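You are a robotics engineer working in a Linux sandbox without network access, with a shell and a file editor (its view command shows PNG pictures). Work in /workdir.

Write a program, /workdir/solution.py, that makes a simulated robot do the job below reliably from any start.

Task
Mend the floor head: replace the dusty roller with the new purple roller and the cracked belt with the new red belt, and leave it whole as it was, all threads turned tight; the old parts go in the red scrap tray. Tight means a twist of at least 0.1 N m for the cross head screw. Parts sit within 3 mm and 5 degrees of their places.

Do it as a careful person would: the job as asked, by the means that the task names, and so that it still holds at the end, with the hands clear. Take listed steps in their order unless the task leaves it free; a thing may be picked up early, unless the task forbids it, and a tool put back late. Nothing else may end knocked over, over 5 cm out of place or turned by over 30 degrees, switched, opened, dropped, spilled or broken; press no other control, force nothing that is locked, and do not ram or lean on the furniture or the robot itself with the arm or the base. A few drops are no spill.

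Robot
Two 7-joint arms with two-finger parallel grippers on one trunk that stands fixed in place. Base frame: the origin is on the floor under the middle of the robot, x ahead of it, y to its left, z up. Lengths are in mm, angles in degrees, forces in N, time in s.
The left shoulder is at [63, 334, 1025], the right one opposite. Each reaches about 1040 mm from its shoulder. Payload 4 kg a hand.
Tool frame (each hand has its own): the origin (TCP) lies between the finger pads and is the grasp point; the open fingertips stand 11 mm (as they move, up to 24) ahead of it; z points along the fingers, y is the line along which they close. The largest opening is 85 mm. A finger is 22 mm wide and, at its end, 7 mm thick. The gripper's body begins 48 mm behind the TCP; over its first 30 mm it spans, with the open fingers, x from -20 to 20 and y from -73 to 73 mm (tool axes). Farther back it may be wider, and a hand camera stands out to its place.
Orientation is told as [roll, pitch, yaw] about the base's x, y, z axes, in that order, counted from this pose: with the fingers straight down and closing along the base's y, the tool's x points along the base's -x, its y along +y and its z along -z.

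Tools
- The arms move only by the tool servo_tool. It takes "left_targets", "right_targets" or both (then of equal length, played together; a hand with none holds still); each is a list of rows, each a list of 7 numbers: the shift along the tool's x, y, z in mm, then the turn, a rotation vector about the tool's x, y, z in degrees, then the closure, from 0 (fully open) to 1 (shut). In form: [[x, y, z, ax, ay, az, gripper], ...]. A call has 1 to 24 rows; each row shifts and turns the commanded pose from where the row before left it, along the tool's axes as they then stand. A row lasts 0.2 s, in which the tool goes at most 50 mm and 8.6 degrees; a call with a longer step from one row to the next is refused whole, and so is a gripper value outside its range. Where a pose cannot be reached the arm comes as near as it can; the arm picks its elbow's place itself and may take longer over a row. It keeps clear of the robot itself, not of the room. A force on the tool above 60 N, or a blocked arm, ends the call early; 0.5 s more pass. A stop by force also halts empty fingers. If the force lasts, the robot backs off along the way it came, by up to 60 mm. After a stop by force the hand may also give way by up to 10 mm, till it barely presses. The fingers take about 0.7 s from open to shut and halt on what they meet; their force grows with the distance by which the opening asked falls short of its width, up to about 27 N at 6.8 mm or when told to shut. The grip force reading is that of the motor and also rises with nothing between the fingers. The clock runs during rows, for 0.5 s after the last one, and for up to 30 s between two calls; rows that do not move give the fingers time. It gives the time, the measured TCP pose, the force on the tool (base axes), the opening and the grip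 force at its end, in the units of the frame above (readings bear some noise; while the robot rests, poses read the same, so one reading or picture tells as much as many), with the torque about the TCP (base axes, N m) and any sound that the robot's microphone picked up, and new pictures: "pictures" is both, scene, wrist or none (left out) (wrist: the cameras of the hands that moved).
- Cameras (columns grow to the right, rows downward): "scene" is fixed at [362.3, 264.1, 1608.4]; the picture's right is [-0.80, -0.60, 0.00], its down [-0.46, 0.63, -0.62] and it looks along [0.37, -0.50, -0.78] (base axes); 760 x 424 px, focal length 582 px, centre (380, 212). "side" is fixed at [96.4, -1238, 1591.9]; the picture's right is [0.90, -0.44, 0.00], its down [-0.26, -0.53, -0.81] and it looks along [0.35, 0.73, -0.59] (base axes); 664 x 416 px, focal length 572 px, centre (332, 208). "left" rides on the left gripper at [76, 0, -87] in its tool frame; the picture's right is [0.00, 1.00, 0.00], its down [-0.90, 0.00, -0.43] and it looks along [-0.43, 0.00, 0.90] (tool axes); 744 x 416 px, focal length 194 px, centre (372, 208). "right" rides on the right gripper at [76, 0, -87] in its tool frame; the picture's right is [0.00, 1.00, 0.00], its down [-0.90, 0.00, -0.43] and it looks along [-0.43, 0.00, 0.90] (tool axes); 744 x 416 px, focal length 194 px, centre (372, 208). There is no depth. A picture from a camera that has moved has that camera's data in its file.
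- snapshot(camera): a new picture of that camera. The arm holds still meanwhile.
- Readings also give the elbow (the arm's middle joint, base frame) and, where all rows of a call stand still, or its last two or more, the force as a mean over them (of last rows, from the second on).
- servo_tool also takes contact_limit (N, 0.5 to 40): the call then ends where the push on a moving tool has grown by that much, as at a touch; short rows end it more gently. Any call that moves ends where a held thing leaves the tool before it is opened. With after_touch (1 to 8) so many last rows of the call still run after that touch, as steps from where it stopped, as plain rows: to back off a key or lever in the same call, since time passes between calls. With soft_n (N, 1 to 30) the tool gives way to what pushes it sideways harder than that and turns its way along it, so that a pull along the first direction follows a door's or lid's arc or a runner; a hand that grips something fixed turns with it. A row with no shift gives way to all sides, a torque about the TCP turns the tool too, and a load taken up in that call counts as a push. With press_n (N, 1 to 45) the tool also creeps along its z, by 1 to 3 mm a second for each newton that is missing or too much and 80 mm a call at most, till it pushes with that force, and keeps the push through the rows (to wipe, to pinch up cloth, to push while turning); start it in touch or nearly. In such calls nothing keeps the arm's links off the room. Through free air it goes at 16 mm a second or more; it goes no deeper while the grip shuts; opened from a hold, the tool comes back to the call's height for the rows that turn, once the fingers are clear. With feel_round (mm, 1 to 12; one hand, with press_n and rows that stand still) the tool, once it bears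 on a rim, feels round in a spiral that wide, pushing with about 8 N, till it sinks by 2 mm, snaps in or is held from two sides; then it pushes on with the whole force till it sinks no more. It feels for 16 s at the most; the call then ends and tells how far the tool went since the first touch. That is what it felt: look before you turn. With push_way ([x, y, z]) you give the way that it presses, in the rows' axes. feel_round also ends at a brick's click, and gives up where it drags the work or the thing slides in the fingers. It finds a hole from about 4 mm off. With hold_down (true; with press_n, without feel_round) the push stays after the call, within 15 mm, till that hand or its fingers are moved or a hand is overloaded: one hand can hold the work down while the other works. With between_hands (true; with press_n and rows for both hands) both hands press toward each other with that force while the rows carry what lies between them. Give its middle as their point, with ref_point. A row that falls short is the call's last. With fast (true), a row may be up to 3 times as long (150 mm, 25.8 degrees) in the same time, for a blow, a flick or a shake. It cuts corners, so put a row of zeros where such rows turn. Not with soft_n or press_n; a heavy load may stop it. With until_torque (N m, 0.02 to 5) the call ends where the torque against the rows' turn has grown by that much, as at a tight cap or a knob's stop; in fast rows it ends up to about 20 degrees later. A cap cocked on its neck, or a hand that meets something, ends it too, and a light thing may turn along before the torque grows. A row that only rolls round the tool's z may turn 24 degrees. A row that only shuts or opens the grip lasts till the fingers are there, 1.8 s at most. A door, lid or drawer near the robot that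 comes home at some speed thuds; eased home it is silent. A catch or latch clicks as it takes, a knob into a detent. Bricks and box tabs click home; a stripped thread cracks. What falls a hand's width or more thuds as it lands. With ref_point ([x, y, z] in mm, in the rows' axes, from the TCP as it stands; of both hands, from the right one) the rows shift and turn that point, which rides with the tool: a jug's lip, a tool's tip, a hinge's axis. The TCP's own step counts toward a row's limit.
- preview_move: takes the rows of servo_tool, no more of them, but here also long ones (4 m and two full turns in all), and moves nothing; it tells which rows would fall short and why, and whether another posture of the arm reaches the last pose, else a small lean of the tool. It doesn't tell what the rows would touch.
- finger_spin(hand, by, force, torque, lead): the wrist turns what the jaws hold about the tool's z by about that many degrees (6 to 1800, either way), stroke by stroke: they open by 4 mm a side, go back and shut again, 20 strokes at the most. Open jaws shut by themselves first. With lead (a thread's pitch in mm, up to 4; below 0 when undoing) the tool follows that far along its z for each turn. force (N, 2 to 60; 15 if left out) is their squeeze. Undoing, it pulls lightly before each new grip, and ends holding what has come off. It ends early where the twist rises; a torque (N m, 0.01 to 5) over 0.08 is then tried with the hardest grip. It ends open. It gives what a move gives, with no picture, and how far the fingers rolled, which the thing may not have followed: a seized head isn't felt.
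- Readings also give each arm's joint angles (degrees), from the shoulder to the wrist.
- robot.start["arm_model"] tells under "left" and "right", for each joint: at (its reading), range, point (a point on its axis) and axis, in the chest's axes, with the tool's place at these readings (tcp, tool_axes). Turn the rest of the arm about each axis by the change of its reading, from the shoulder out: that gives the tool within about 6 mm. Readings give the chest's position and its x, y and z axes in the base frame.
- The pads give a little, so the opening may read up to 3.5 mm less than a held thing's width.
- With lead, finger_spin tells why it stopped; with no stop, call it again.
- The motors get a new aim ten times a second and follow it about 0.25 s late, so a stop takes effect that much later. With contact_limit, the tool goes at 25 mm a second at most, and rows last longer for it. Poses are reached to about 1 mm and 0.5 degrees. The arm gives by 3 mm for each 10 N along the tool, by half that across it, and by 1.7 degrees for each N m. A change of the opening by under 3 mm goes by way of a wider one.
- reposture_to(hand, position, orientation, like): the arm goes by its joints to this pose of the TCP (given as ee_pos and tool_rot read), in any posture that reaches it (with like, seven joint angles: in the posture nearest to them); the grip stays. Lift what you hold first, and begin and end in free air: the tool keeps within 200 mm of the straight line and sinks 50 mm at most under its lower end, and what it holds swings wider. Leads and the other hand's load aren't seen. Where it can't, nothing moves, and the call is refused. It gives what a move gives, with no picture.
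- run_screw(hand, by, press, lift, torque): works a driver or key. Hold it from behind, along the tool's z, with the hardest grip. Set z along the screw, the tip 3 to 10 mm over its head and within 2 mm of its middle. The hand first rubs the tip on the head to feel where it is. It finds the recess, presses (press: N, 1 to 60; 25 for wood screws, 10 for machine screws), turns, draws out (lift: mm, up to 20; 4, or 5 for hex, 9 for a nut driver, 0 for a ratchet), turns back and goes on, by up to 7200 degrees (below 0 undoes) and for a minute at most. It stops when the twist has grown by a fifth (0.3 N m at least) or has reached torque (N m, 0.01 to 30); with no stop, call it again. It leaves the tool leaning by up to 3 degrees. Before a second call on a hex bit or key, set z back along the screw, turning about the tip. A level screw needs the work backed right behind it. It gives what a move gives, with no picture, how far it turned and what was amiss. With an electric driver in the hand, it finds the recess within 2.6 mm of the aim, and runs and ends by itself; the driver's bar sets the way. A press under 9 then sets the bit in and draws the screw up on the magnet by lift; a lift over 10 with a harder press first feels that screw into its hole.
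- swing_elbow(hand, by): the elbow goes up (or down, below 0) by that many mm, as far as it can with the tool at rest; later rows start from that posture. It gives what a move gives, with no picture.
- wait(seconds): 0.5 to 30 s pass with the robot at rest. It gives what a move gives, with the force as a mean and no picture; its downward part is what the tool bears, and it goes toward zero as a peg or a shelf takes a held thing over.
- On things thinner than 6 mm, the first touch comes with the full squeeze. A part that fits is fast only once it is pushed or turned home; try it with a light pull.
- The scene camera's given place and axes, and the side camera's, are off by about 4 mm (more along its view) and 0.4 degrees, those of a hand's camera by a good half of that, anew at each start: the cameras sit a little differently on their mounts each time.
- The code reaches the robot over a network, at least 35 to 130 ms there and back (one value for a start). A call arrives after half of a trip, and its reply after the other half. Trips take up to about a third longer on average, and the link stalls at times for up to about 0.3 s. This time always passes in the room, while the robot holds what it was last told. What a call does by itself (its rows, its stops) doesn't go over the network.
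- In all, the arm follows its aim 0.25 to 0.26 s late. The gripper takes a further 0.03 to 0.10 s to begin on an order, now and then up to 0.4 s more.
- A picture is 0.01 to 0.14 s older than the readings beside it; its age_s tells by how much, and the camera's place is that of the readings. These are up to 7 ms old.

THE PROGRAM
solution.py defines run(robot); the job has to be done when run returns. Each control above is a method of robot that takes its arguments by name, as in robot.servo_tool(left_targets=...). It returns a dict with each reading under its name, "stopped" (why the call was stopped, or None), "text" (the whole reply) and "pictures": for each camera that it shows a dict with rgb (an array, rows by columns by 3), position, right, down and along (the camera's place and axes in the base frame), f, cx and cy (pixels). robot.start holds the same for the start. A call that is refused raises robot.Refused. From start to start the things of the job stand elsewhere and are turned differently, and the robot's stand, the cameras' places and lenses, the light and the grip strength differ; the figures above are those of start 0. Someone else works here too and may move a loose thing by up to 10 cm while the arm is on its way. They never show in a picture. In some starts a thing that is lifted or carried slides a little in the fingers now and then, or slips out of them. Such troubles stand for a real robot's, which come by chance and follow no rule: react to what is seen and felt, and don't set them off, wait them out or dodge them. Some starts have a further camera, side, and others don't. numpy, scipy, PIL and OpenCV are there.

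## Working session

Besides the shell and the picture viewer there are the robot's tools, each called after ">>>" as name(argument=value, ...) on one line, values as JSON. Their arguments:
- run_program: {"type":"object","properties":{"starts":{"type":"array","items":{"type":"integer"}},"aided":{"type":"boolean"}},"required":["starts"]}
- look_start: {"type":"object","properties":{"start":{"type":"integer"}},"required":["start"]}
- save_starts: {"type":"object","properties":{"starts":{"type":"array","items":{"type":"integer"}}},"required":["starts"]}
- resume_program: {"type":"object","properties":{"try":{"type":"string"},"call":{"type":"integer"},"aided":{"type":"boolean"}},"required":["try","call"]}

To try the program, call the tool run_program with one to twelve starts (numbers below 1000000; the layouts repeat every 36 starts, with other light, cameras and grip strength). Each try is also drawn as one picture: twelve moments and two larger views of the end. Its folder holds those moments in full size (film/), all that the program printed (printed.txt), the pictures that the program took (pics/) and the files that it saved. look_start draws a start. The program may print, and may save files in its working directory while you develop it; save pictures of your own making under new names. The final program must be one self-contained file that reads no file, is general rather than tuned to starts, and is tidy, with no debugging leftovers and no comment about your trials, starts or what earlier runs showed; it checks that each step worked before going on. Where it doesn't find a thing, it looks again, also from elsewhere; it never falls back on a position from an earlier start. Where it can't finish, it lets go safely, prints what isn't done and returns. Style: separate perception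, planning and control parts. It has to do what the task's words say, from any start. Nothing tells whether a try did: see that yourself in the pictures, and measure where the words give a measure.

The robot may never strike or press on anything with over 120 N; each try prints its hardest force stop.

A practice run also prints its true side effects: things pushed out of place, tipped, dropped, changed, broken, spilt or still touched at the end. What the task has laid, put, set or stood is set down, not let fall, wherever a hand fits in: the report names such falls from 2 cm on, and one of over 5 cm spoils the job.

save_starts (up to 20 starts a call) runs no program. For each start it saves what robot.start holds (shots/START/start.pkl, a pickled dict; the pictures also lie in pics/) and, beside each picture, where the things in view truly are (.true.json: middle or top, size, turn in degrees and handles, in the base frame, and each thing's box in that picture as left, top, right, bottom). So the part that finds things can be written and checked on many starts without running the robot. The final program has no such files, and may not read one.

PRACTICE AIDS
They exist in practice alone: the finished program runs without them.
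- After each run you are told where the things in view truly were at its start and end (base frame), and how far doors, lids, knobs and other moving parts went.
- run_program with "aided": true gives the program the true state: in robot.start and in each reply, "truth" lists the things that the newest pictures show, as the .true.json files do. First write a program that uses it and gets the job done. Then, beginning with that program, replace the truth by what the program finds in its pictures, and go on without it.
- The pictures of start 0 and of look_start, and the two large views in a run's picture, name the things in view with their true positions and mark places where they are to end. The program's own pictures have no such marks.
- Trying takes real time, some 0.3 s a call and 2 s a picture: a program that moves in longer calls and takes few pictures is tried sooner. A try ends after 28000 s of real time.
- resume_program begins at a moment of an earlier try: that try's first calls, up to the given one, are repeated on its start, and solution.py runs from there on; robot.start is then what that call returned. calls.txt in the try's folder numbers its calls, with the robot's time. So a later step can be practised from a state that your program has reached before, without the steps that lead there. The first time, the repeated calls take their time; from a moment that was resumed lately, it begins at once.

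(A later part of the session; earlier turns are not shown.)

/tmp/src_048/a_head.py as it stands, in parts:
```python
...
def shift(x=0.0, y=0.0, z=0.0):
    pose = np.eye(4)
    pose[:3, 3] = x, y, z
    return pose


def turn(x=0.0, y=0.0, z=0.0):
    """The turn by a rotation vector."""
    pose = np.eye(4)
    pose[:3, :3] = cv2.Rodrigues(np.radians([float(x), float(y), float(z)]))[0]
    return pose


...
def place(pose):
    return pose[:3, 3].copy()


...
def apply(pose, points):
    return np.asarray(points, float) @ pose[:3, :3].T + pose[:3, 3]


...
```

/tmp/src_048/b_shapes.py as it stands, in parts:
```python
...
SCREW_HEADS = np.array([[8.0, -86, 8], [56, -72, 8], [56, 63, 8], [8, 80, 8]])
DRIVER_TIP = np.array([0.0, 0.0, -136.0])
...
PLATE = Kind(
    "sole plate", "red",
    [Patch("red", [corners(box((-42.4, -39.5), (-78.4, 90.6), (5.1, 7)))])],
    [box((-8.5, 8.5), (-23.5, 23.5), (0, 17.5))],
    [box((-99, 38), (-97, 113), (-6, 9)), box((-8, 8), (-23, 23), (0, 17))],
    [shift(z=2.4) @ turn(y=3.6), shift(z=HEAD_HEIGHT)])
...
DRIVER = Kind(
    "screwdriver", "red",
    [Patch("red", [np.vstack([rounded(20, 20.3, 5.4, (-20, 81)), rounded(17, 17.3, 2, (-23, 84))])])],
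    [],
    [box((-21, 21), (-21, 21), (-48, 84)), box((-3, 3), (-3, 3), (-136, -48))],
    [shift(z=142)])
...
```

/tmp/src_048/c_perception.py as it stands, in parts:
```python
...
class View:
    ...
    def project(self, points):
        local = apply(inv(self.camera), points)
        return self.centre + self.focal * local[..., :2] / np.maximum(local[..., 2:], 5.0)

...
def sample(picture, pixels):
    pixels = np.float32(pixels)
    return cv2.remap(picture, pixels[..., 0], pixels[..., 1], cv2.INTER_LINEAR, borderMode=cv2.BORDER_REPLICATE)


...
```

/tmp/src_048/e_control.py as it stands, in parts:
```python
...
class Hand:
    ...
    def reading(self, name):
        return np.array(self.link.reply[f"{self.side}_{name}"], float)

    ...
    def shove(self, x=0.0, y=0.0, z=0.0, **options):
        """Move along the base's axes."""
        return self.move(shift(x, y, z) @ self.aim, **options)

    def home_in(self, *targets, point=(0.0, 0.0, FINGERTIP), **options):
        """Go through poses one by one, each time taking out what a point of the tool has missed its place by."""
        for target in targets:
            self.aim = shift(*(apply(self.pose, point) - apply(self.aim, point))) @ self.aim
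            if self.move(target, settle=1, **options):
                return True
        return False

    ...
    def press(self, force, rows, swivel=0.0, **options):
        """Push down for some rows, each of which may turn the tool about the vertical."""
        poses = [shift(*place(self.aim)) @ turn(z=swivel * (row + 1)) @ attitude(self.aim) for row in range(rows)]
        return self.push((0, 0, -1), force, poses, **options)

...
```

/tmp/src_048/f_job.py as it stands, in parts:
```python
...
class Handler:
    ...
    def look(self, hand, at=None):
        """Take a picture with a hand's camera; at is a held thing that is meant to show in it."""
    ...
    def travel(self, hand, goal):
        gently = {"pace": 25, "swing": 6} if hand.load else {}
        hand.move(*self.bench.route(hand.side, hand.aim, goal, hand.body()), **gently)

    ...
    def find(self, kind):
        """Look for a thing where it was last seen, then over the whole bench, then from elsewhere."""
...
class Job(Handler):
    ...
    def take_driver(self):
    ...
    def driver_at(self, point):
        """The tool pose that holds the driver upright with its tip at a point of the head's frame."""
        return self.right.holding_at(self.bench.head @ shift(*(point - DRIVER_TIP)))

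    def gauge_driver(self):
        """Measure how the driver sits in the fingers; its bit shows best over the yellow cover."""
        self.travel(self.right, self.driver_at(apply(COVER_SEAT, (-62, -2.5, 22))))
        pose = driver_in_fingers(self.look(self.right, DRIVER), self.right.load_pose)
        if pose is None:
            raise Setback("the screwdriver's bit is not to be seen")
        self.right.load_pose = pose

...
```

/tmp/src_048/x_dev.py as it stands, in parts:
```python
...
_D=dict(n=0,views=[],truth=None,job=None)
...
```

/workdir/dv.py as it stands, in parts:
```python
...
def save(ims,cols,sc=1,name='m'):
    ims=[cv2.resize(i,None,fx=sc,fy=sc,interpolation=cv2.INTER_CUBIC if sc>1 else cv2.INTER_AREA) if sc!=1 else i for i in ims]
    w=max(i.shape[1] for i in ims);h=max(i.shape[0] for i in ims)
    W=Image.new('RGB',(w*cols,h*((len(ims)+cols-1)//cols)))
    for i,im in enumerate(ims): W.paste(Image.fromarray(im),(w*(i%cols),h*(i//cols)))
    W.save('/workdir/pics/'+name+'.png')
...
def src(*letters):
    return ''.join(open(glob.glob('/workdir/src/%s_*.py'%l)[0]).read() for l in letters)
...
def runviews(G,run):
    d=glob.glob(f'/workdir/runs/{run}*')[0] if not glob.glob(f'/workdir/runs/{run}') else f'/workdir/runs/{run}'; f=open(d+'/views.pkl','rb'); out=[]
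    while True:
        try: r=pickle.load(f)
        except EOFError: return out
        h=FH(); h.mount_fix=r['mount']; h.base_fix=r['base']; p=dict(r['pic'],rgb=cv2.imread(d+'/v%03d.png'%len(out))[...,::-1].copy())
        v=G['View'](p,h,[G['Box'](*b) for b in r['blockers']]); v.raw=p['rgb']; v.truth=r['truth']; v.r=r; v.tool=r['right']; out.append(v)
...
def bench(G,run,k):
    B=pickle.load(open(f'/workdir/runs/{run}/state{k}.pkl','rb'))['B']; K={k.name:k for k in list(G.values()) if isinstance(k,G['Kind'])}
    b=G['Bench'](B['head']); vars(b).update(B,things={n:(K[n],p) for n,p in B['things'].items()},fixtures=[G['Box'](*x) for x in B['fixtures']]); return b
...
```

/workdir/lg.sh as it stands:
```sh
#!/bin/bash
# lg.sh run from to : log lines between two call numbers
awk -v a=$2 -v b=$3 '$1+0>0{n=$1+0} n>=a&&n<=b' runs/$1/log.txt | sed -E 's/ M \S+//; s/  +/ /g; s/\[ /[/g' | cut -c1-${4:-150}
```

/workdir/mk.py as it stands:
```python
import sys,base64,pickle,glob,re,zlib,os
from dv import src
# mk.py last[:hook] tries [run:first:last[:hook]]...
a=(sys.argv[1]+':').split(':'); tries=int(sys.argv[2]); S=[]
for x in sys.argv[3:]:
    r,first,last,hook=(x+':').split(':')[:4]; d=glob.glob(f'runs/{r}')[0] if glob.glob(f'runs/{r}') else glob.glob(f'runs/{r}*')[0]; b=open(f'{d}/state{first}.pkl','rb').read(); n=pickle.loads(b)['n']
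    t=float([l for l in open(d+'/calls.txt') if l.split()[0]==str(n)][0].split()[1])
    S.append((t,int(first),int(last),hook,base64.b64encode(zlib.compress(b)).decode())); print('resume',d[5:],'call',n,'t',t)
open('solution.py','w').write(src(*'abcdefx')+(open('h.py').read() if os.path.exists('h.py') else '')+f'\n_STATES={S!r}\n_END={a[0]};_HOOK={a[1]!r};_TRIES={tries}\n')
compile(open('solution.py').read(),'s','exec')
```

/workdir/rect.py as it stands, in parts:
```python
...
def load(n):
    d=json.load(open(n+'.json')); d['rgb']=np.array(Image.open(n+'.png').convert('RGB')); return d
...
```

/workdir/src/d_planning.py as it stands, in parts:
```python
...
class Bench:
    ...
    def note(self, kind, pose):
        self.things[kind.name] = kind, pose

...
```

```bash
cd /workdir; python - <<'E'
from dv import *
G={}; exec(src(*'abcd'),G)
V=runviews(G,'049_start39')
seen={}
for v in V:
    for t in v.truth or []: seen.setdefault(t['name'],t)
for n,t in seen.items():
    if 'mailer' not in n: print(n,{k:t[k] for k in t if k in('centre','size','top','yaw')})
save([V[0].raw,V[1].raw],1,1.3)
# screws through time
last=None
for i,v in enumerate(V):
    s=[(t['centre'],t.get('tilt')) for t in v.truth or [] if t['name']=='cross head screw']
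    if 26<=i<=33: print(i,s)
E
./lg.sh 049_start39 125 150 150 | grep -v VIEW | tail -9
```

```text
purple roller {'centre': [552.0, -248.0, 743.0], 'size': [220.0, 37.0, 37.0], 'yaw': -90.0}
red belt {'centre': [611.0, -476.0, 733.0], 'size': [9.0, 88.0, 31.0], 'yaw': -113.0}
yellow belt cover {'centre': [685.0, -146.0, 767.0], 'size': [42.0, 136.0, 55.0], 'yaw': -90.0}
grey sole plate {'centre': [685.0, -263.0, 786.0], 'size': [210.0, 136.0, 22.0], 'yaw': -90.0}
cross head screw {'centre': [693.0, -188.0, 781.0], 'size': [11.0, 11.0, 13.0], 'yaw': -90.0}
dusty roller {'centre': [647.0, -253.0, 760.0], 'size': [220.0, 37.0, 37.0], 'yaw': -90.0}
scrap {'top': [658.0, -570.0, 724.0], 'size': [104.0, 249.0], 'yaw': -90.0}
electric cross screwdriver {'centre': [829.0, -460.0, 879.0], 'size': [42.0, 42.0, 134.0], 'yaw': -90.0}
way bar (green end pushed in: it drives in; red: o {'centre': [834.0, -460.0, 828.0]}
red scrap tray {'centre': [658.0, -570.0, 732.0], 'size': [110.0, 255.0, 24.0], 'yaw': -90.0}
electric cross screwdriver shaft {'centre': [828.0, -460.0, 775.0]}
green bristle strip {'centre': [660.0, -725.0, 785.0], 'size': [23.0, 9.0, 119.0], 'yaw': -90.0}
yellow bristle strip {'centre': [610.0, -725.0, 785.0], 'size': [23.0, 9.0, 119.0], 'yaw': -90.0}
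leaflet {'centre': [921.0, -118.0, 868.0], 'size': [420.0, 115.0, 296.0], 'yaw': -88.0}
address label {'centre': [713.0, 250.0, 795.0], 'size': [90.0, 70.0, 0.0], 'yaw': -90.0}
label feeder {'centre': [761.0, 250.0, 757.0], 'size': [120.0, 118.0, 75.0], 'yaw': -90.0}
cracked belt {'centre': [676.0, -149.0, 760.0], 'size': [9.0, 88.0, 31.0], 'yaw': -90.0}
26 [([693.0, -188.0, 786.0], 0), ([693.0, -354.0, 786.0], 0), ([741.0, -205.0, 786.0], 0), ([741.0, -340.0, 786.0], 0)]
27 [([697.0, -188.0, 786.0], 0), ([698.0, -353.0, 786.0], 0), ([784.0, -197.0, 732.0], 71), ([739.0, -330.0, 789.0], 68)]
28 [([697.0, -188.0, 786.0], 0), ([698.0, -353.0, 786.0], 0), ([784.0, -197.0, 732.0], 71), ([739.0, -330.0, 789.0], 68)]
29 [([697.0, -188.0, 786.0], 0), ([698.0, -353.0, 786.0], 0), ([784.0, -197.0, 732.0], 71), ([739.0, -330.0, 789.0], 68)]
30 [([697.0, -188.0, 786.0], 0), ([698.0, -353.0, 786.0], 0), ([784.0, -197.0, 732.0], 71), ([739.0, -330.0, 789.0], 68)]
31 [([697.0, -188.0, 786.0], 0), ([698.0, -353.0, 786.0], 0), ([784.0, -197.0, 732.0], 71), ([739.0, -330.0, 789.0], 68)]
32 [([697.0, -188.0, 786.0], 0), ([698.0, -353.0, 786.0], 0), ([784.0, -197.0, 732.0], 71), ([739.0, -330.0, 789.0], 68)]
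33 [([697.0, -188.0, 786.0], 0), ([698.0, -353.0, 786.0], 0), ([784.0, -197.0, 732.0], 71), ([739.0, -330.0, 789.0], 68)]
141 r 5 785.7,-243.1,879.9 -5.1,-12.1,20.5 F -0.2,0.5,0.4 w 85.3 
SPOT sole plate [690.1 -263.9 789.9] [-0. -0. 0.5] | T [690, -263, 790] -90.0 4
144 r 1 785.7,-243.2,879.9 -5.1,-12.1,20.4 F -0.5,-0.4,0 w 32.0 
145 r 13 720.3,-270.7,886.7 -0.2,0.2,90.5 F -0.1,-0.2,0.1 w 32.0 
146 r 7 c 721,-269.7,857.9 -0.2,0.2,90.6 F 0.3,0.8,0.1 w 32.0 
147 r 5 c 720.7,-272.7,840.5 -0.2,0.2,90.5 F 0.3,0.4,-0.1 w 32.0 
148 r 7 c 720.8,-271.6,812.9 -0.2,0.2,90.5 F 0.1,-1.2,-0.3 w 32.0 
149 r 2 720.9,-271.6,813.1 -0.2,0.2,90.5 F 0.5,0,0.3 w 16.6 
150 r 10 c 721.4,-270.6,841.2 -0.2,0.2,90.5 F 0.6,0.1,-0.9 w 16.6 
```

View /workdir/pics/m.png

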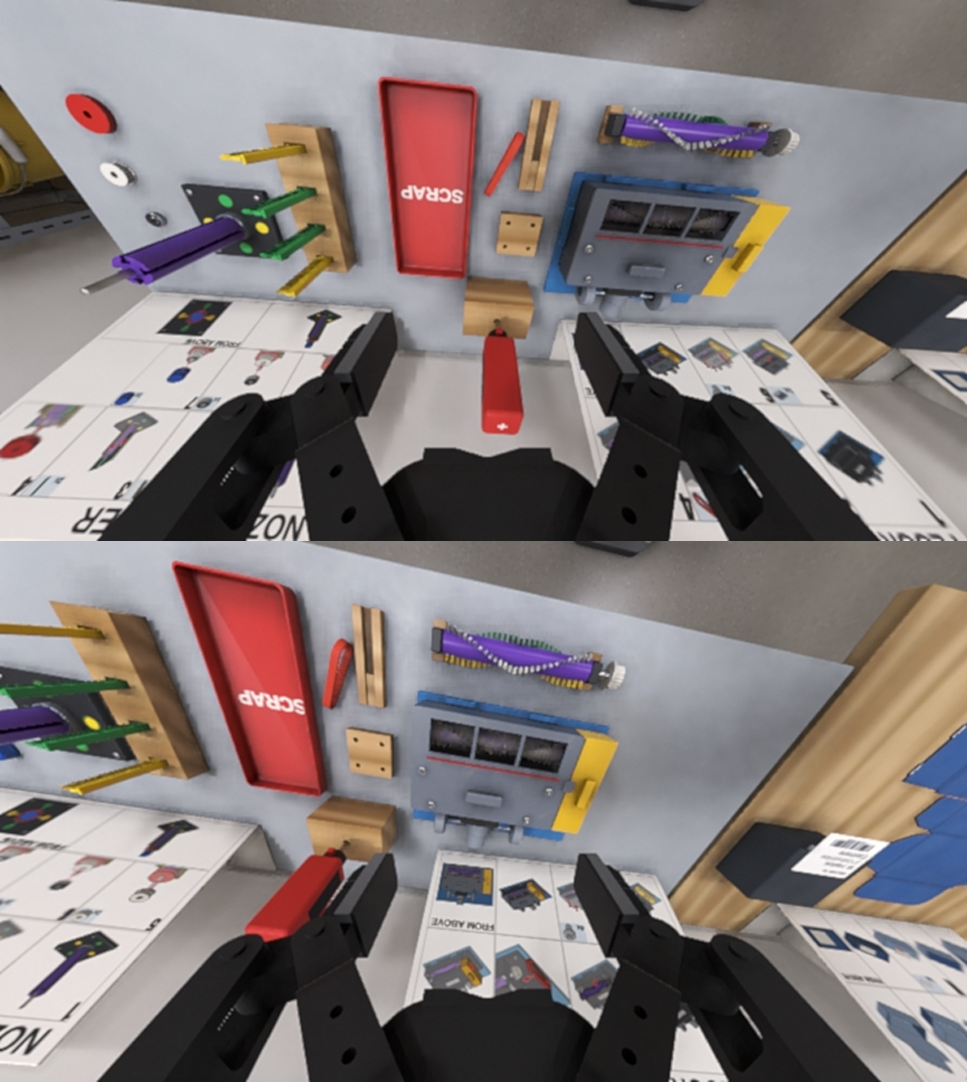

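```bash
cd /workdir; grep -l run_screw runs/*/calls.txt | tr '\n' ' '; echo; for f in $(grep -l run_screw runs/*/calls.txt); do echo $f; grep run_screw $f | cut -c1-140 | head -4; done | head -50; ls runs/005*; grep -il magnet runs/*/printed.txt
```

```text
runs/005_start26/calls.txt 
runs/005_start26/calls.txt
17 45.5 s run_screw
a5.json
a5.png
b0.json
b0.png
calls.txt
film
film.png
pics
printed.txt
solution.py
```

```bash
cd /workdir; tail -12 runs/005_start26/solution.py | cut -c1-200; cut -c1-420 runs/005_start26/printed.txt | tail -8; for r in 006 007 008 009; do echo == $r; sed -n '/^def run/,$p' runs/${r}_start26/solution.py | cut -c1-170 | head -14; done
```

```text
        json.dump(d,open(name+'.json','w'))
        return o

def tr(o,*names):
    out=[]
    for t in o.get('truth') or []:
        if any(n in t['name'] for n in names): out.append(t['name'][-9:]+' '+' '.join(str(t[k]).replace('.0,',',').replace('.0]',']') for k in ('centre','yaw','tilt','pivot','axis','now') if k in t an
    print('   T','; '.join(out))
def run(robot):
    A=Arm(robot,'right'); B=Arm(robot,'left')
    A.last=robot.run_screw(hand='right',by=-3600,press=10,lift=15); A.show('rs')
    tr(A.snap('a5'),'driver','head screw'); B.snap('b0')
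rs r t 45.5 [674.1, -356.2, 968.1] [1.8, -32.5, -0.8] F [-0.2, 0.7, -4.0] M [-0.03, 0.03, -0.01] w 46.7 18.4 | turned: 0.0 / stopped: the bit has left its recess
   T ead screw [693, -188, 781] -90.0 0; ead screw [693, -354, 781] -90.0 0; ead screw [741, -205, 781] -90.0 0; ead screw [741, -340, 781] -90.0 0; rewdriver [680, -355, 935] -90.0 11; ver shaft [710, -350, 785] [-0.19, -0.03, 0.98] 500.0
== 006
def run(robot):
    A=Arm(robot,'right'); B=Arm(robot,'left')
    d=A.R.T@np.array([0,0,-1.])
    A.rows([[*d*2,0,0,0,1]]*8,contact_limit=2,pictures='wrist'); A.show('touch'); tr(A.last,'driver')
    for i in range(5):
        A.rows([[*d*1,0,0,0,1],[0,0,0,0,0,0,1],[0,0,0,0,0,0,1]],pictures='wrist'); A.show('down'); tr(A.last,'shaft')
        if A.rd('contact_force')[2]>7: break
    for i in range(5):
        A.rows([[0,0,0,0,0,0,1]]*5,press_n=10,push_way=list(map(float,d)),pictures='wrist'); A.show('press'); tr(A.last,'shaft')
    tr(A.last,'head screw')
    A.rows([[*d*-4,0,0,0,1]]*6,pictures='wrist'); A.show('up')
    tr(A.snap('a5'),'driver','head screw'); B.snap('b0')
== 007
def run(robot):
    A=Arm(robot,'right'); B=Arm(robot,'left')
    d=A.R.T@np.array([0,0,-1.])
    A.rows([[*d*2,0,0,0,1]]*12,contact_limit=3,pictures='wrist'); A.show('touch'); tr(A.last,'shaft')
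    for i in range(5):
        A.rows([[*d*-.5,0,0,0,1]]*4,pictures='wrist'); A.show('up'); tr(A.last,'shaft','head screw')
    A.rows([[*d*-2,0,0,0,1]]*6,pictures='wrist'); A.show('up')
    tr(A.snap('a5'),'driver','head screw'); B.snap('b0')
== 008
def run(robot):
    A=Arm(robot,'right'); B=Arm(robot,'left')
    A.move([560,-330,900],rpy(0,0,0))
    B.move([560,-215,985],rpy(0,-64,-90),tag='l')
    A.last=B.last; A.show()
    def sn(n):
        B.snap(n); json.dump([A.rd('ee_pos'),A.rd('tool_rot'),A.rd('gripper_width')],open(n+'_r.json','w'))
    sn('h0'); A.move(R=rpy(0,0,90)); sn('h1'); A.snap('f85')
    A.grip(45); sn('h2'); A.snap('f45'); A.grip(20); sn('h3'); A.snap('f20'); A.grip(0); sn('h4'); A.snap('f0')
== 009
def run(robot):
    A=Arm(robot,'right'); B=Arm(robot,'left')
    A.move([700,-460,950],RD)
    A.move(dpos(829,-460,726)-RD[:,2]*60); A.snap('a0')
    A.move(dpos(829,-460,726),step=20,tag='at'); A.grip(0); A.snap('a1')
    A.move(dpos(829,-460,815),step=15,tag='up'); tr(A.snap('a2'),'shaft')
    for i,(x,y) in enumerate(SCREWS):
        A.move(dpos(x,y,810),step=25)
        A.move(dpos(x,y,794),tag='over'); tr(A.snap('s%d'%i),'shaft')
        A.rel([0,0,-14],step=2,contact_limit=2,settle=0)
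        press(A,10,24); A.show('p')
        press(A,10,5); A.show('p')
        A.rel([0,0,20],step=5); A.cp[2]=A.p[2]
    tr(A.snap('a3'),'head screw','shaft')
```

```bash
cd /workdir; for r in 006 007; do echo == $r; sed -E 's/ead screw \[(693, -188|741, -205|741, -340), 781\] -90.0 0; //g; s/ M \[[^]]*\]//; s/ w .*\|//' runs/${r}_start26/printed.txt | cut -c1-130 | tail -16; done; grep -h heights runs/049_start41/log.txt | head -4
```

```text
== 006
   T ver shaft [693, -354, 786] [-0.01, 0, 1] 233.7
down r t 26.0 [692.1, -353.5, 973.2] [-0.1, -22.7, -0.2] F [0.4, -1.9, 9.2] 
   T ver shaft [693, -354, 787] [-0.01, 0, 1] 644.2
press r t 27.6 [692.1, -353.5, 975.0] [0.0, -22.7, -0.2] F [0.6, -0.6, 7.5] 
   T ver shaft [693, -354, 789] [-0.01, 0, 1] 1333.4
press r t 29.1 [692.6, -353.5, 976.0] [0.0, -22.6, -0.2] F [-0.9, -0.3, 5.6] 
   T ver shaft [693, -354, 789] [-0.01, 0, 1] 1953.8
press r t 30.7 [692.1, -353.3, 976.0] [0.0, -22.7, -0.2] F [0.3, -1.7, 7.9] 
   T ver shaft [693, -354, 789] [-0.01, 0, 1] 2512.0
press r t 32.3 [692.1, -353.3, 976.0] [0.0, -22.7, -0.2] F [0.6, -0.4, 5.6] 
   T ver shaft [693, -354, 789] [-0.01, 0, 1] 3085.4
press r t 33.8 [692.0, -353.3, 976.2] [0.0, -22.7, -0.2] F [0.6, -1.0, 5.8] 
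   T ver shaft [693, -354, 789] [-0.01, 0, 1] 3632.1
   T ead screw [693, -354, 786] -64.0 0; ead screw [741, -340, 781] -90.0 0
up r t 35.6 [692.9, -353.5, 994.6] [0.1, -22.3, -0.2] F [0.5, 0.4, -3.5] 
   T ead screw [693, -354, 786] 84.0 0; rewdriver [692, -353, 961] -90.0 0; ver shaft [693, -353, 808] [0, 0, 1] 3774.0
== 007
touch r t 38.4 [692.0, -354.0, 976.1] [0.0, -22.4, -0.2] F [0.7, 0.0, -1.6] stopped in row 11 (right hand): the force on the tool 
   T ver shaft [692, -354, 789] [-0.01, 0, 1] 3774.0
up r t 39.8 [692.3, -353.2, 977.6] [-0.1, -22.3, 0.4] F [0.5, -0.4, -3.5] 
   T ead screw [693, -354, 787] 84.0 1; ver shaft [692, -354, 791] [0, 0, 1] 3774.0
up r t 41.1 [691.5, -352.6, 979.1] [0.2, -22.0, 0.3] F [0.0, 0.4, -2.4] 
   T ead screw [693, -354, 786] 89.0 0; ver shaft [690, -352, 792] [0, 0, 1] 3774.0
up r t 42.5 [691.6, -354.0, 981.8] [0.1, -22.0, 0.3] F [-0.2, -0.4, -3.8] 
   T ead screw [693, -354, 786] 89.0 0; ver shaft [691, -354, 795] [0, 0, 1] 3774.0
up r t 43.8 [692.3, -353.4, 984.8] [0.1, -22.1, 0.3] F [0.4, 0.6, -3.3] 
   T ead screw [693, -354, 786] 89.0 0; ver shaft [691, -354, 798] [0, 0, 1] 3774.0
up r t 45.2 [692.1, -352.1, 987.3] [0.1, -22.1, 0.3] F [-1.0, 0.1, -2.5] 
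   T ead screw [693, -354, 786] 89.0 0; ver shaft [692, -352, 801] [0, 0, 1] 3774.0
up r t 46.9 [692.7, -353.3, 999.3] [0.1, -22.1, 0.3] F [0.5, -0.4, -3.3] 
   T ead screw [693, -354, 786] 89.0 0; rewdriver [692, -353, 966] -90.0 0; ver shaft [692, -353, 813] [0, 0, 1] 3774.0
heights [-1.9  0.4  1.3  1.3]
heights [-2.7 -0.4  1.2  1.2]
heights [-2.   0.6  1.2  1.2]
heights [-3.  -0.5  0.6  0.6]
```

```bash
cd /workdir; cat > h.py <<'E'

def _scr(job,p):
    job.look(job.right,DRIVER); w=apply(job.bench.head,p)
    s=[t for t in _D['truth'] if t['name']=='cross head screw']
    if not s: return None,'unseen'
    t=min(s,key=lambda t:norm(np.subtract(t['centre'],w))); d=np.subtract(t['centre'],w)
    return d,'%s yaw %g tilt %g'%(d,t['yaw'],t['tilt'])
def _tip(job,p): return apply(inv(job.bench.head)@job.right.load_pose,DRIVER_TIP)-p
def mag(job,S):
    def go():
        h=job.right; job.gauge_driver()
        V=[(3,0,2),(6,0,8),(6,0,1),(6,3,4),(0,0,4),(1,0,16),(7.5,0,3)]
        for i,p in enumerate(SCREW_HEADS):
            for force,sw,pace in V[i:]+V[:i]:
                above,*down=(job.driver_at(p+(0,0,z)) for z in (19,13,8,-4))
                job.travel(h,above); h.home_in(*down,point=apply(h.load.grip,DRIVER_TIP),pace=2,touch=2)
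                a=_tip(job,p)
                if force: h.press(force,8,swivel=sw)
                b=_tip(job,p); M=h.reading('moment')
                h.shove(z=16,pace=pace)
                d,s=_scr(job,p); note('EXP',i,(force,sw,pace),a,b,_tip(job,p),M*100,s)
                if d is None or norm(d-(0,0,-2))>4: break
            else: continue
            break
    return [('x',go)]*3
E
python mk.py 14 1 049_start41:2:3:mag
```

```text
resume 049_start41 call 88 t 180.8
```

>>> resume_program(try="049_start41", call=88, aided=true)

```text
start 41: the program ran to its end; ended at 484 s after 194 calls; force stops 0; side effects: fh driver power is still touched; picture: runs/050_start41/film.png
truly, at the start (base frame, mm): purple roller middle [552.0, -298.0, 743.0], turned -90.0 degrees; red belt middle [584.0, -485.0, 741.0], turned -90.0 degrees; yellow belt cover middle [685.0, -196.0, 767.0], turned -90.0 degrees; grey sole plate middle [685.0, -313.0, 786.0], turned -90.0 degrees; cross head screw middle [693.0, -238.0, 781.0], turned -90.0 degrees; cross head screw middle [741.0, -255.0, 781.0], turned -90.0 degrees; dusty roller middle [647.0, -303.0, 760.0], turned -90.0 degrees; scrap top [658.0, -620.0, 724.0], turned -90.0 degrees; electric cross screwdriver middle [829.0, -510.0, 879.0], turned -90.0 degrees
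truly, at the end (base frame, mm): purple roller middle [552.0, -298.0, 743.0], turned -90.0 degrees; red belt middle [584.0, -485.0, 741.0], turned -90.0 degrees; yellow belt cover middle [685.0, -196.0, 767.0], turned -90.0 degrees; grey sole plate middle [685.0, -313.0, 786.0], turned -90.0 degrees; cross head screw middle [693.0, -238.0, 786.0], turned 113.0 degrees; cross head screw middle [693.0, -404.0, 786.0], turned -14.0 degrees; cross head screw middle [741.0, -255.0, 786.0], turned -147.0 degrees; cross head screw middle [741.0, -390.0, 786.0], turned 19.0 degrees; dusty roller middle [647.0, -303.0, 760.0], turned -90.0 degrees; scrap top [658.0, -620.0, 724.0], turned -90.0 degrees; electric cross screwdriver middle [695.0, -239.0, 955.0], turned -91.0 degrees; way bar (green end pushed in: it drives in; red: o middle [700.0, -239.0, 904.0], slid to -5.0 (shut -5.0, open 5.0); electric cross screwdriver shaft middle [694.0, -239.0, 851.0], turned to 15953.7 degrees (shut 0.0, open 360.0); leaflet middle [893.0, -215.0, 868.0], turned -85.0 degrees; blue mailer right inner wall middle [560.0, 331.0, 721.0], turned to 0.0 degrees (shut 90.0, open 0.0); blue mailer right front ear middle [476.0, 411.0, 721.0], turned to -0.0 degrees (shut 90.0, open 0.0)
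truly, parts that move: blue mailer right front ear turns from 90 (shut) to 0 (open) degrees: -0 at the start, -0 to -0 on the way, -0 at the end; blue mailer right inner wall turns from 90 (shut) to 0 (open) degrees: 0 at the start, 0 to 0 on the way, 0 at the end; blue mailer right wall top turns from 90 (shut) to 0 (open) degrees: 0 at the start, 0 to 0 on the way, 0 at the end; blue mailer right outer wall turns from 90 (shut) to 0 (open) degrees: -0 at the start, -0 to -0 on the way, -0 at the end; blue mailer right back ear turns from 90 (shut) to 0 (open) degrees: 0 at the start, 0 to 0 on the way, 0 at the end; blue mailer front wall turns from 90 (shut) to 0 (open) degrees: 0 at the start, 0 to 0 on the way, 0 at the end; way bar (green end pushed in: it drives in; red: o slides from -5 (shut) to 5 (open) mm: -5 at the start, -5 to -5 on the way, -5 at the end; electric cross screwdriver shaft turns from 0 (shut) to 360 (open) degrees: 0 at the start, 0 to 15953.7 on the way, 15953.7 at the end
ok 0
```

```bash
cd /workdir; d=$(ls -d runs/* | tail -1); echo $d; grep "EXP\|CRASH\|SETB" $d/log.txt | tr -s ' '
```

```text
runs/050_start41
EXP 0 (3, 0, 2) [-0.1 -0.4 2. ] [ 0.1 -0.4 1.9] [ 0.6 -0.3 18.1] [ 0. -2. 0.] [ 1.2 -0.1 -1.8] yaw 114 tilt 0
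EXP 0 (6, 0, 8) [-0.1 0.2 1.9] [ 0.4 -0.4 1.6] [ 0.1 -0.3 14.6] [-1. 5. -1.] [ 1.2 -0.1 -1.8] yaw -77 tilt 0
EXP 0 (6, 0, 1) [ 0.1 -0.3 1.8] [ 0.7 -0.1 0.8] [ 0.4 -0.9 13.5] [-3. -1. 2.] [ 1.2 -0.1 -1.8] yaw 89 tilt 0
EXP 0 (6, 3, 4) [ 0.2 -0.1 1. ] [ 0.4 -0.2 0.8] [ 0.6 1.8 14.5] [-10. 7. -3.] [ 1.2 -0.1 -1.8] yaw 21 tilt 0
EXP 0 (0, 0, 4) [-0. 0.1 2. ] [-0. 0.1 2. ] [ 0.4 -0.2 18.2] [-2. 2. 0.] [ 1.2 -0.1 -1.8] yaw 21 tilt 0
EXP 0 (1, 0, 16) [-0.2 -0.2 2.1] [-0. -0.2 2.1] [-0.6 0.1 18.2] [-1. 1. 0.] [ 1.2 -0.1 -1.8] yaw 21 tilt 0
EXP 0 (7.5, 0, 3) [-0.1 -0. 1.8] [ 0.6 -0.2 1.6] [-0. -0.6 13.7] [ 0. 12. -4.] [ 1.2 -0.1 -1.8] yaw -14 tilt 0
EXP 1 (6, 0, 8) [ 0.4 -0.2 1.9] [ 0.2 -0.1 1.7] [ 0.4 -0.2 14.2] [ 3. 15. -2.] [ 1.2 -0.1 -1.8] yaw 140 tilt 0
EXP 1 (6, 0, 1) [-0.2 0.1 1.8] [0.2 0.1 1.7] [-0. 0.3 13.1] [-4. 6. 2.] [ 1.2 -0.1 -1.8] yaw 61 tilt 0
EXP 1 (6, 3, 4) [-0.2 0.1 1.9] [ 0. -0.5 1.7] [-0.7 2.7 14.4] [-28. -19. -2.] [ 1.2 -0.1 -1.8] yaw -25 tilt 0
EXP 1 (0, 0, 4) [0. 0.2 1.9] [0. 0.2 1.9] [ 0.3 -0. 18.4] [-2. 6. -1.] [ 1.2 -0.1 -1.8] yaw -25 tilt 0
EXP 1 (1, 0, 16) [ 0.4 -0. 2. ] [0.4 0.1 2. ] [-0.4 -0.1 17.7] [-5. 2. 0.] [ 1.2 -0.1 -1.8] yaw -25 tilt 0
EXP 1 (7.5, 0, 3) [ 0.5 -0.4 2.2] [ 0.7 -0.1 1.9] [-0.1 1. 14. ] [-11. 11. -2.] [ 1.2 -0.1 -1.8] yaw 19 tilt 0
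EXP 1 (3, 0, 2) [ 0.3 -0.6 1.7] [ 0.4 -0.5 1.8] [ 0.2 -1. 17.7] [ 0. -1. 4.] [ 1.2 -0.1 -1.8] yaw 19 tilt 0
EXP 2 (6, 0, 1) [ 0.1 -0.3 1.8] [ 0.3 -0.5 1.7] [-0. 0.1 13.1] [0. 9. 1.] [ 1.4 -0.1 -1.8] yaw -147 tilt 0
EXP 2 (6, 3, 4) [0.3 0.1 1.8] [ 0.1 -0.1 1.9] [-0.8 2.7 14.7] [-30. -10. -6.] [ 1.4 -0.1 -1.8] yaw 37 tilt 0
EXP 2 (0, 0, 4) [ 0.3 -0.3 1.8] [ 0.3 -0.3 1.8] [ 0.1 0.1 18.2] [2. 5. 0.] [ 1.4 -0.1 -1.8] yaw 37 tilt 0
EXP 2 (1, 0, 16) [0.4 0.2 2. ] [0.4 0.2 2.1] [ 0.7 1.3 18.3] [-5. 2. 0.] [ 1.4 -0.1 -1.8] yaw 37 tilt 0
EXP 2 (7.5, 0, 3) [ 0.8 -0.1 1.9] [ 0.7 -0.2 1.9] [ 1.3 -0.1 13.5] [ 1. 19. -1.] [ 1.4 -0.1 -1.8] yaw 31 tilt 0
EXP 2 (3, 0, 2) [0.4 0.2 2. ] [0.3 0.2 2. ] [ 0.6 0.2 18.5] [-1. 1. 3.] [ 1.4 -0.1 -1.8] yaw 31 tilt 0
EXP 2 (6, 0, 8) [-0. -0.2 2. ] [ 0.3 -0.1 1.9] [-0.7 0.2 15.3] [-10. 8. -2.] [ 1.4 -0.1 -1.8] yaw -147 tilt 0
EXP 3 (6, 3, 4) [0.4 0.1 1. ] [ 0.2 -0. 1.1] [ 1.2 1.2 14.8] [-18. 18. -3.] [ 1.4 -0.1 -1.8] yaw -50 tilt 0
EXP 3 (0, 0, 4) [ 0.4 -0.3 2.2] [ 0.4 -0.3 2.2] [ 0.3 0.6 17.5] [-6. -2. 2.] [ 1.4 -0.1 -1.8] yaw -50 tilt 0
EXP 3 (1, 0, 16) [ 0.2 -0.2 2.1] [ 0.2 -0.2 2.2] [-0.3 0.3 17.5] [-8. -4. 1.] [ 1.4 -0.1 -1.8] yaw -50 tilt 0
EXP 3 (7.5, 0, 3) [ 0.4 -0.3 2.2] [1.6 0. 1. ] [ 0.3 0.7 11.8] [ -1. 13. -27.] [ 1.4 -0.1 -1.8] yaw -32 tilt 0
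EXP 3 (3, 0, 2) [-0.3 -0.6 1.6] [ 0.3 -0.1 1.2] [-0.5 -0.2 17.4] [-3. -7. -1.] [ 1.4 -0.1 -1.8] yaw -42 tilt 0
EXP 3 (6, 0, 8) [-0.5 0.3 1.2] [-0.2 -0.2 1.1] [ 0.2 0.5 13.9] [ 1. 11. -1.] [ 1.4 -0.1 -1.8] yaw -165 tilt 0
EXP 3 (6, 0, 1) [ 0.1 -0.2 1.3] [0.2 0. 1.1] [ 0.6 -0.8 13.7] [-4. 10. 1.] [ 1.4 -0.1 -1.8] yaw 113 tilt 0
```

```bash
cd /workdir; ls pics | head -30 | tr '\n' ' '; ls runs/001* runs/002* runs/003* | tr '\n' ' '
```

```text
a.png m.png runs/003_start26: a0.json a0.png a1.json a1.png a10.json a10.png a11.json a11.png a2.json a2.png a3.json a3.png a4.json a4.png a5.json a5.png a6.json a6.png a7.json a7.png a8.json a8.png a9.json a9.png board.json board.png board2.json board2.png calls.txt film film.png pics printed.txt s1.json s1.png s2.json s2.png solution.py ls: cannot access 'runs/001*': No such file or directory
ls: cannot access 'runs/002*': No such file or directory
```

```bash
cd /workdir; python - <<'E'
from dv import *
a=np.array(Image.open('runs/003_start26/board2.png').convert('RGB')); print(a.shape)
save([a[:,90:660]],1,1.9)
E
```

```text
(416, 744, 3)
```

View /workdir/pics/m.png

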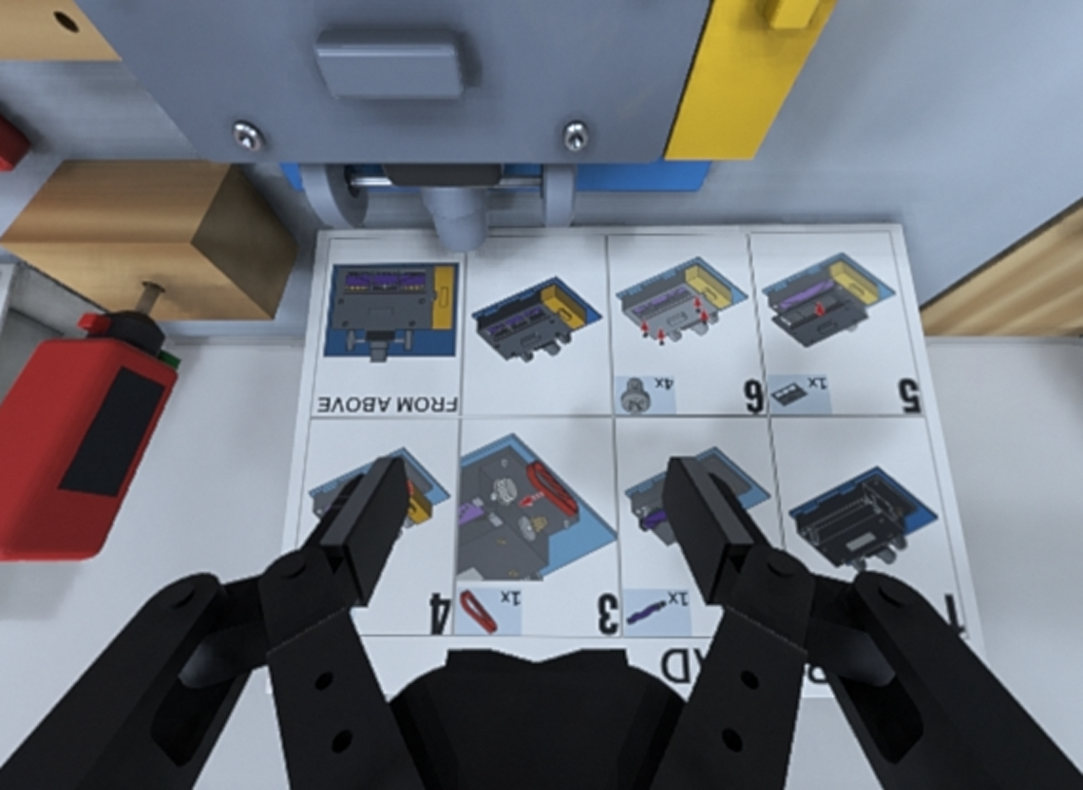

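```bash
cd /workdir; cat >> h.py <<'E'
def mag2(job,S):
    def go():
        h=job.right; P=job.find(PLATE)
        T=[np.array(t['centre']) for t in _D['truth'] if t['name']=='cross head screw']
        job.take_driver(); job.gauge_driver()
        V=[(2,0,2),(6,0,8),(3,0,1),(0,0,4)]
        for i,w in enumerate(T):
            p=apply(inv(job.bench.head),w+(-1,0,6.5))
            for force,sw,pace in V[i:]+V[:i]:
                above,*down=(job.driver_at(p+(0,0,z)) for z in (19,10,4,-6))
                R=shift(*apply(job.bench.head,p))@turn(z=35)@shift(*-apply(job.bench.head,p)); above=R@above; down=[R@d for d in down]
                job.travel(h,above); h.home_in(*down,point=apply(h.load.grip,DRIVER_TIP),pace=2,touch=2)
                a=_tip(job,p)
                if force: h.press(force,8,swivel=sw)
                b=_tip(job,p); M=h.reading('moment')
                h.shove(z=18,pace=pace)
                d,s=_scr(job,p); note('EXP',i,(force,sw,pace),a,b,_tip(job,p),M*100,s)
                if d is None or norm(d-(0,0,-6.5))>4: break
            else: continue
            break
    return [('x',go)]*5
E
python mk.py 14 1 049_start41:4:5:mag2
```

```text
resume 049_start41 call 121 t 247.1
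```

>>> resume_program(try="049_start41", call=121, aided=true)

```text
start 41: the program ran to its end; ended at 479 s after 129 calls; force stops 0; side effects: fh driver power is still touched; picture: runs/051_start41/film.png
truly, at the start (base frame, mm): purple roller middle [552.0, -298.0, 743.0], turned -90.0 degrees; red belt middle [584.0, -485.0, 741.0], turned -90.0 degrees; yellow belt cover middle [685.0, -196.0, 767.0], turned -90.0 degrees; grey sole plate middle [685.0, -313.0, 786.0], turned -90.0 degrees; cross head screw middle [693.0, -238.0, 781.0], turned -90.0 degrees; cross head screw middle [741.0, -255.0, 781.0], turned -90.0 degrees; dusty roller middle [647.0, -303.0, 760.0], turned -90.0 degrees; scrap top [658.0, -620.0, 724.0], turned -90.0 degrees; electric cross screwdriver middle [829.0, -510.0, 879.0], turned -90.0 degrees
truly, at the end (base frame, mm): purple roller middle [552.0, -298.0, 743.0], turned -90.0 degrees; red belt middle [584.0, -485.0, 741.0], turned -90.0 degrees; yellow belt cover middle [685.0, -196.0, 767.0], turned -90.0 degrees; grey sole plate middle [628.0, 15.0, 730.0], turned 0.0 degrees; cross head screw middle [552.0, 22.0, 726.0], turned -43.0 degrees; cross head screw middle [718.0, 22.0, 726.0], turned -21.0 degrees; cross head screw middle [569.0, 71.0, 726.0], turned -16.0 degrees; cross head screw middle [704.0, 70.0, 726.0], turned -153.0 degrees; dusty roller middle [647.0, -303.0, 760.0], turned -90.0 degrees; scrap top [658.0, -620.0, 724.0], turned -90.0 degrees; electric cross screwdriver middle [705.0, 69.0, 902.0], turned -55.0 degrees; way bar (green end pushed in: it drives in; red: o middle [708.0, 72.0, 851.0], slid to -5.0 (shut -5.0, open 5.0); electric cross screwdriver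 shaft middle [704.0, 69.0, 798.0], turned to 12828.7 degrees (shut 0.0, open 360.0); address label middle [713.0, 200.0, 795.0], turned -90.0 degrees; label feeder middle [761.0, 200.0, 757.0], turned -90.0 degrees; leaflet middle [893.0, -215.0, 868.0], turned -85.0 degrees
truly, parts that move: way bar (green end pushed in: it drives in; red: o slides from -5 (shut) to 5 (open) mm: -5 at the start, -5 to -5 on the way, -5 at the end; electric cross screwdriver shaft turns from 0 (shut) to 360 (open) degrees: 12150.3 at the start, 12150.3 to 12828.7 on the way, 12828.7 at the end; blue mailer right inner wall turns from 90 (shut) to 0 (open) degrees: 0 at the start, 0 to 0 on the way, 0 at the end; blue mailer right front ear turns from 90 (shut) to 0 (open) degrees: -0 at the start, -0 to -0 on the way, -0 at the end; blue mailer right wall top turns from 90 (shut) to 0 (open) degrees: 0 at the start, 0 to 0 on the way, 0 at the end; blue mailer right outer wall turns from 90 (shut) to 0 (open) degrees: -0 at the start, -0 to -0 on the way, -0 at the end; blue mailer right back ear turns from 90 (shut) to 0 (open) degrees: 0 at the start, 0 to 0 on the way, 0 at the end
ok 0
```

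```bash
cd /workdir; d=$(ls -d runs/* | tail -1); echo $d; grep "EXP\|CRASH\|SETB" $d/log.txt | tr -s ' '; tail -3 $d/log.txt | cut -c1-200
```

```text
runs/051_start41
EXP 0 (2, 0, 2) [-0.1 -0.6 -1.8] [ 0. -0.6 -1.8] [ 1. -0.2 16.1] [-2. 2. -2.] [ 1. 0. -6.5] yaw -180 tilt 0
EXP 0 (6, 0, 8) [ 0.2 -0.6 -1.6] [ 1.6 0.3 -1.9] [ 0.7 -0.2 13.6] [-2. -2. 0.] [ 1. 1. -6.5] yaw -43 tilt 0
EXP 0 (3, 0, 1) [ 1.1 0.2 -1.6] [ 0.3 0.5 -1.8] [ 0.3 -0.1 16.6] [ 1. 1. -1.] [ 1. 1. -6.5] yaw -43 tilt 0
EXP 0 (0, 0, 4) [ 0.1 0. -1.6] [ 0.1 0. -1.6] [ 0.4 -0.2 16.3] [-2. -1. 1.] [ 1. 1. -6.5] yaw -43 tilt 0
EXP 1 (6, 0, 8) [-0.8 0.3 -0.7] [ 0.8 1. -2.8] [ 0.4 0.5 11.1] [-2. -2. 0.] [ 0. 1. -6.5] yaw -22 tilt 0
EXP 1 (3, 0, 1) [ 0.1 0.6 -2.4] [-0.4 0. -2.7] [-0.2 -0.4 15.2] [ 0. 0. -3.] [ 1. 1. -6.5] yaw -22 tilt 0
EXP 1 (0, 0, 4) [ 0.3 0.5 -2.5] [ 0.3 0.5 -2.5] [ 0.5 0.7 15.2] [-2. 5. 4.] [ 1. 1. -6.5] yaw -22 tilt 0
EXP 1 (2, 0, 2) [ 0.3 0.1 -2.7] [ 0.3 -0. -2.7] [ 0.2 0.5 14.7] [-2. 0. 3.] [ 1. 1. -6.5] yaw -22 tilt 0
EXP 2 (3, 0, 1) [ 0.1 0.4 -2.5] [-0.1 -0.3 -2.7] [-0.3 0.1 14.9] [-4. 0. 0.] [ 1. 0. -6.5] yaw 158 tilt 0
EXP 2 (0, 0, 4) [-0.3 0.3 -2.2] [-0.3 0.3 -2.2] [ 0.7 0.8 15.6] [-2. -1. 1.] [ 1. 0. -6.5] yaw 158 tilt 0
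EXP 2 (2, 0, 2) [ 0.7 -0.1 -2.4] [ 0.5 -0.5 -2.6] [ 0.5 -0.8 15.2] [-4. 2. -1.] [ 1. 1. -6.5] yaw 158 tilt 0
EXP 2 (6, 0, 8) [ 0.2 1.1 -2.4] [ 1.4 1.5 -2.7] [ 0.1 0.9 11.8] [-4. 0. -4.] [ 0. 2. -6.5] yaw -16 tilt 0
EXP 3 (0, 0, 4) [ 0.7 -0.1 -1.5] [ 0.7 -0.1 -1.5] [ 1.6 -0.1 16.8] [-1. 1. 4.] [ 2. 1. -6.5] yaw 34 tilt 0
EXP 3 (2, 0, 2) [ 0.4 0.1 -1.6] [ 0.6 -0.1 -1.6] [ 0.7 -0.2 15.5] [2. 2. 3.] [ 1. 1. -6.5] yaw 33 tilt 0
EXP 3 (6, 0, 8) [ 0.5 -0.4 -1.4] [ 1.6 -0.3 -1.7] [ 0.7 -0.6 12. ] [ 1. -1. -3.] [ 1. 1. -6.5] yaw -153 tilt 0
EXP 3 (3, 0, 1) [-0.2 -0.8 -1.8] [ 0. -0.4 -1.9] [ 0. -0.8 16. ] [-3. 0. 0.] [ 1. 1. -6.5] yaw -153 tilt 0
250 VIEW 21 right
EXP 3 (3, 0, 1) [-0.2 -0.8 -1.8] [ 0.  -0.4 -1.9] [ 0.  -0.8 16. ] [-3.  0.  0.] [ 1.   1.  -6.5] yaw -153 tilt 0
END real 277
```

```bash
cd /workdir; grep -n "STEP\|VIEW" runs/049_start41/log.txt | sed -n '/STEP 5/,/STEP 6/p' | tr '\n' ' ' | cut -c1-400; python - <<'E'
from dv import *
G={}; exec(src(*'abcd'),G); globals().update({k:v for k,v in G.items() if k not in('plan','bench')})
V=runviews(G,'049_start41'); b=bench(G,'049_start41',5)
ims=[]
for i in (34,35):
    v=V[i]; x,y=np.mgrid[-90:160:0.4,-130:140:0.4]
    im=sample(v.raw,v.project(apply(b.head,np.dstack([x,y,0*x])))); im=np.uint8(255*(im/255.)**0.6)
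    for k in range(-80,160,20): cv2.putText(im,str(k),(0,int((k+90)/.4)+4),0,0.4,(255,0,0))
    for k in range(-120,140,20): cv2.putText(im,str(k),(int((k+130)/.4)-10,12),0,0.4,(255,0,0))
    ims.append(im); print(place(inv(b.head)@v.camera))
save(ims,2,0.85)
E
```

```text
163:STEP 5 scrap the cracked belt call 141 t 284.9 real 541 166:144 VIEW 31 right 168:146 VIEW 32 right 170:148 VIEW 33 right 172:150 VIEW 34 right 174:152 VIEW 35 right 190:STEP 6 scrap the dusty roller call 167 t 338.1 real 629 
[-23.91  64.28 168.14]
[-103.14  152.51  167.92]
```

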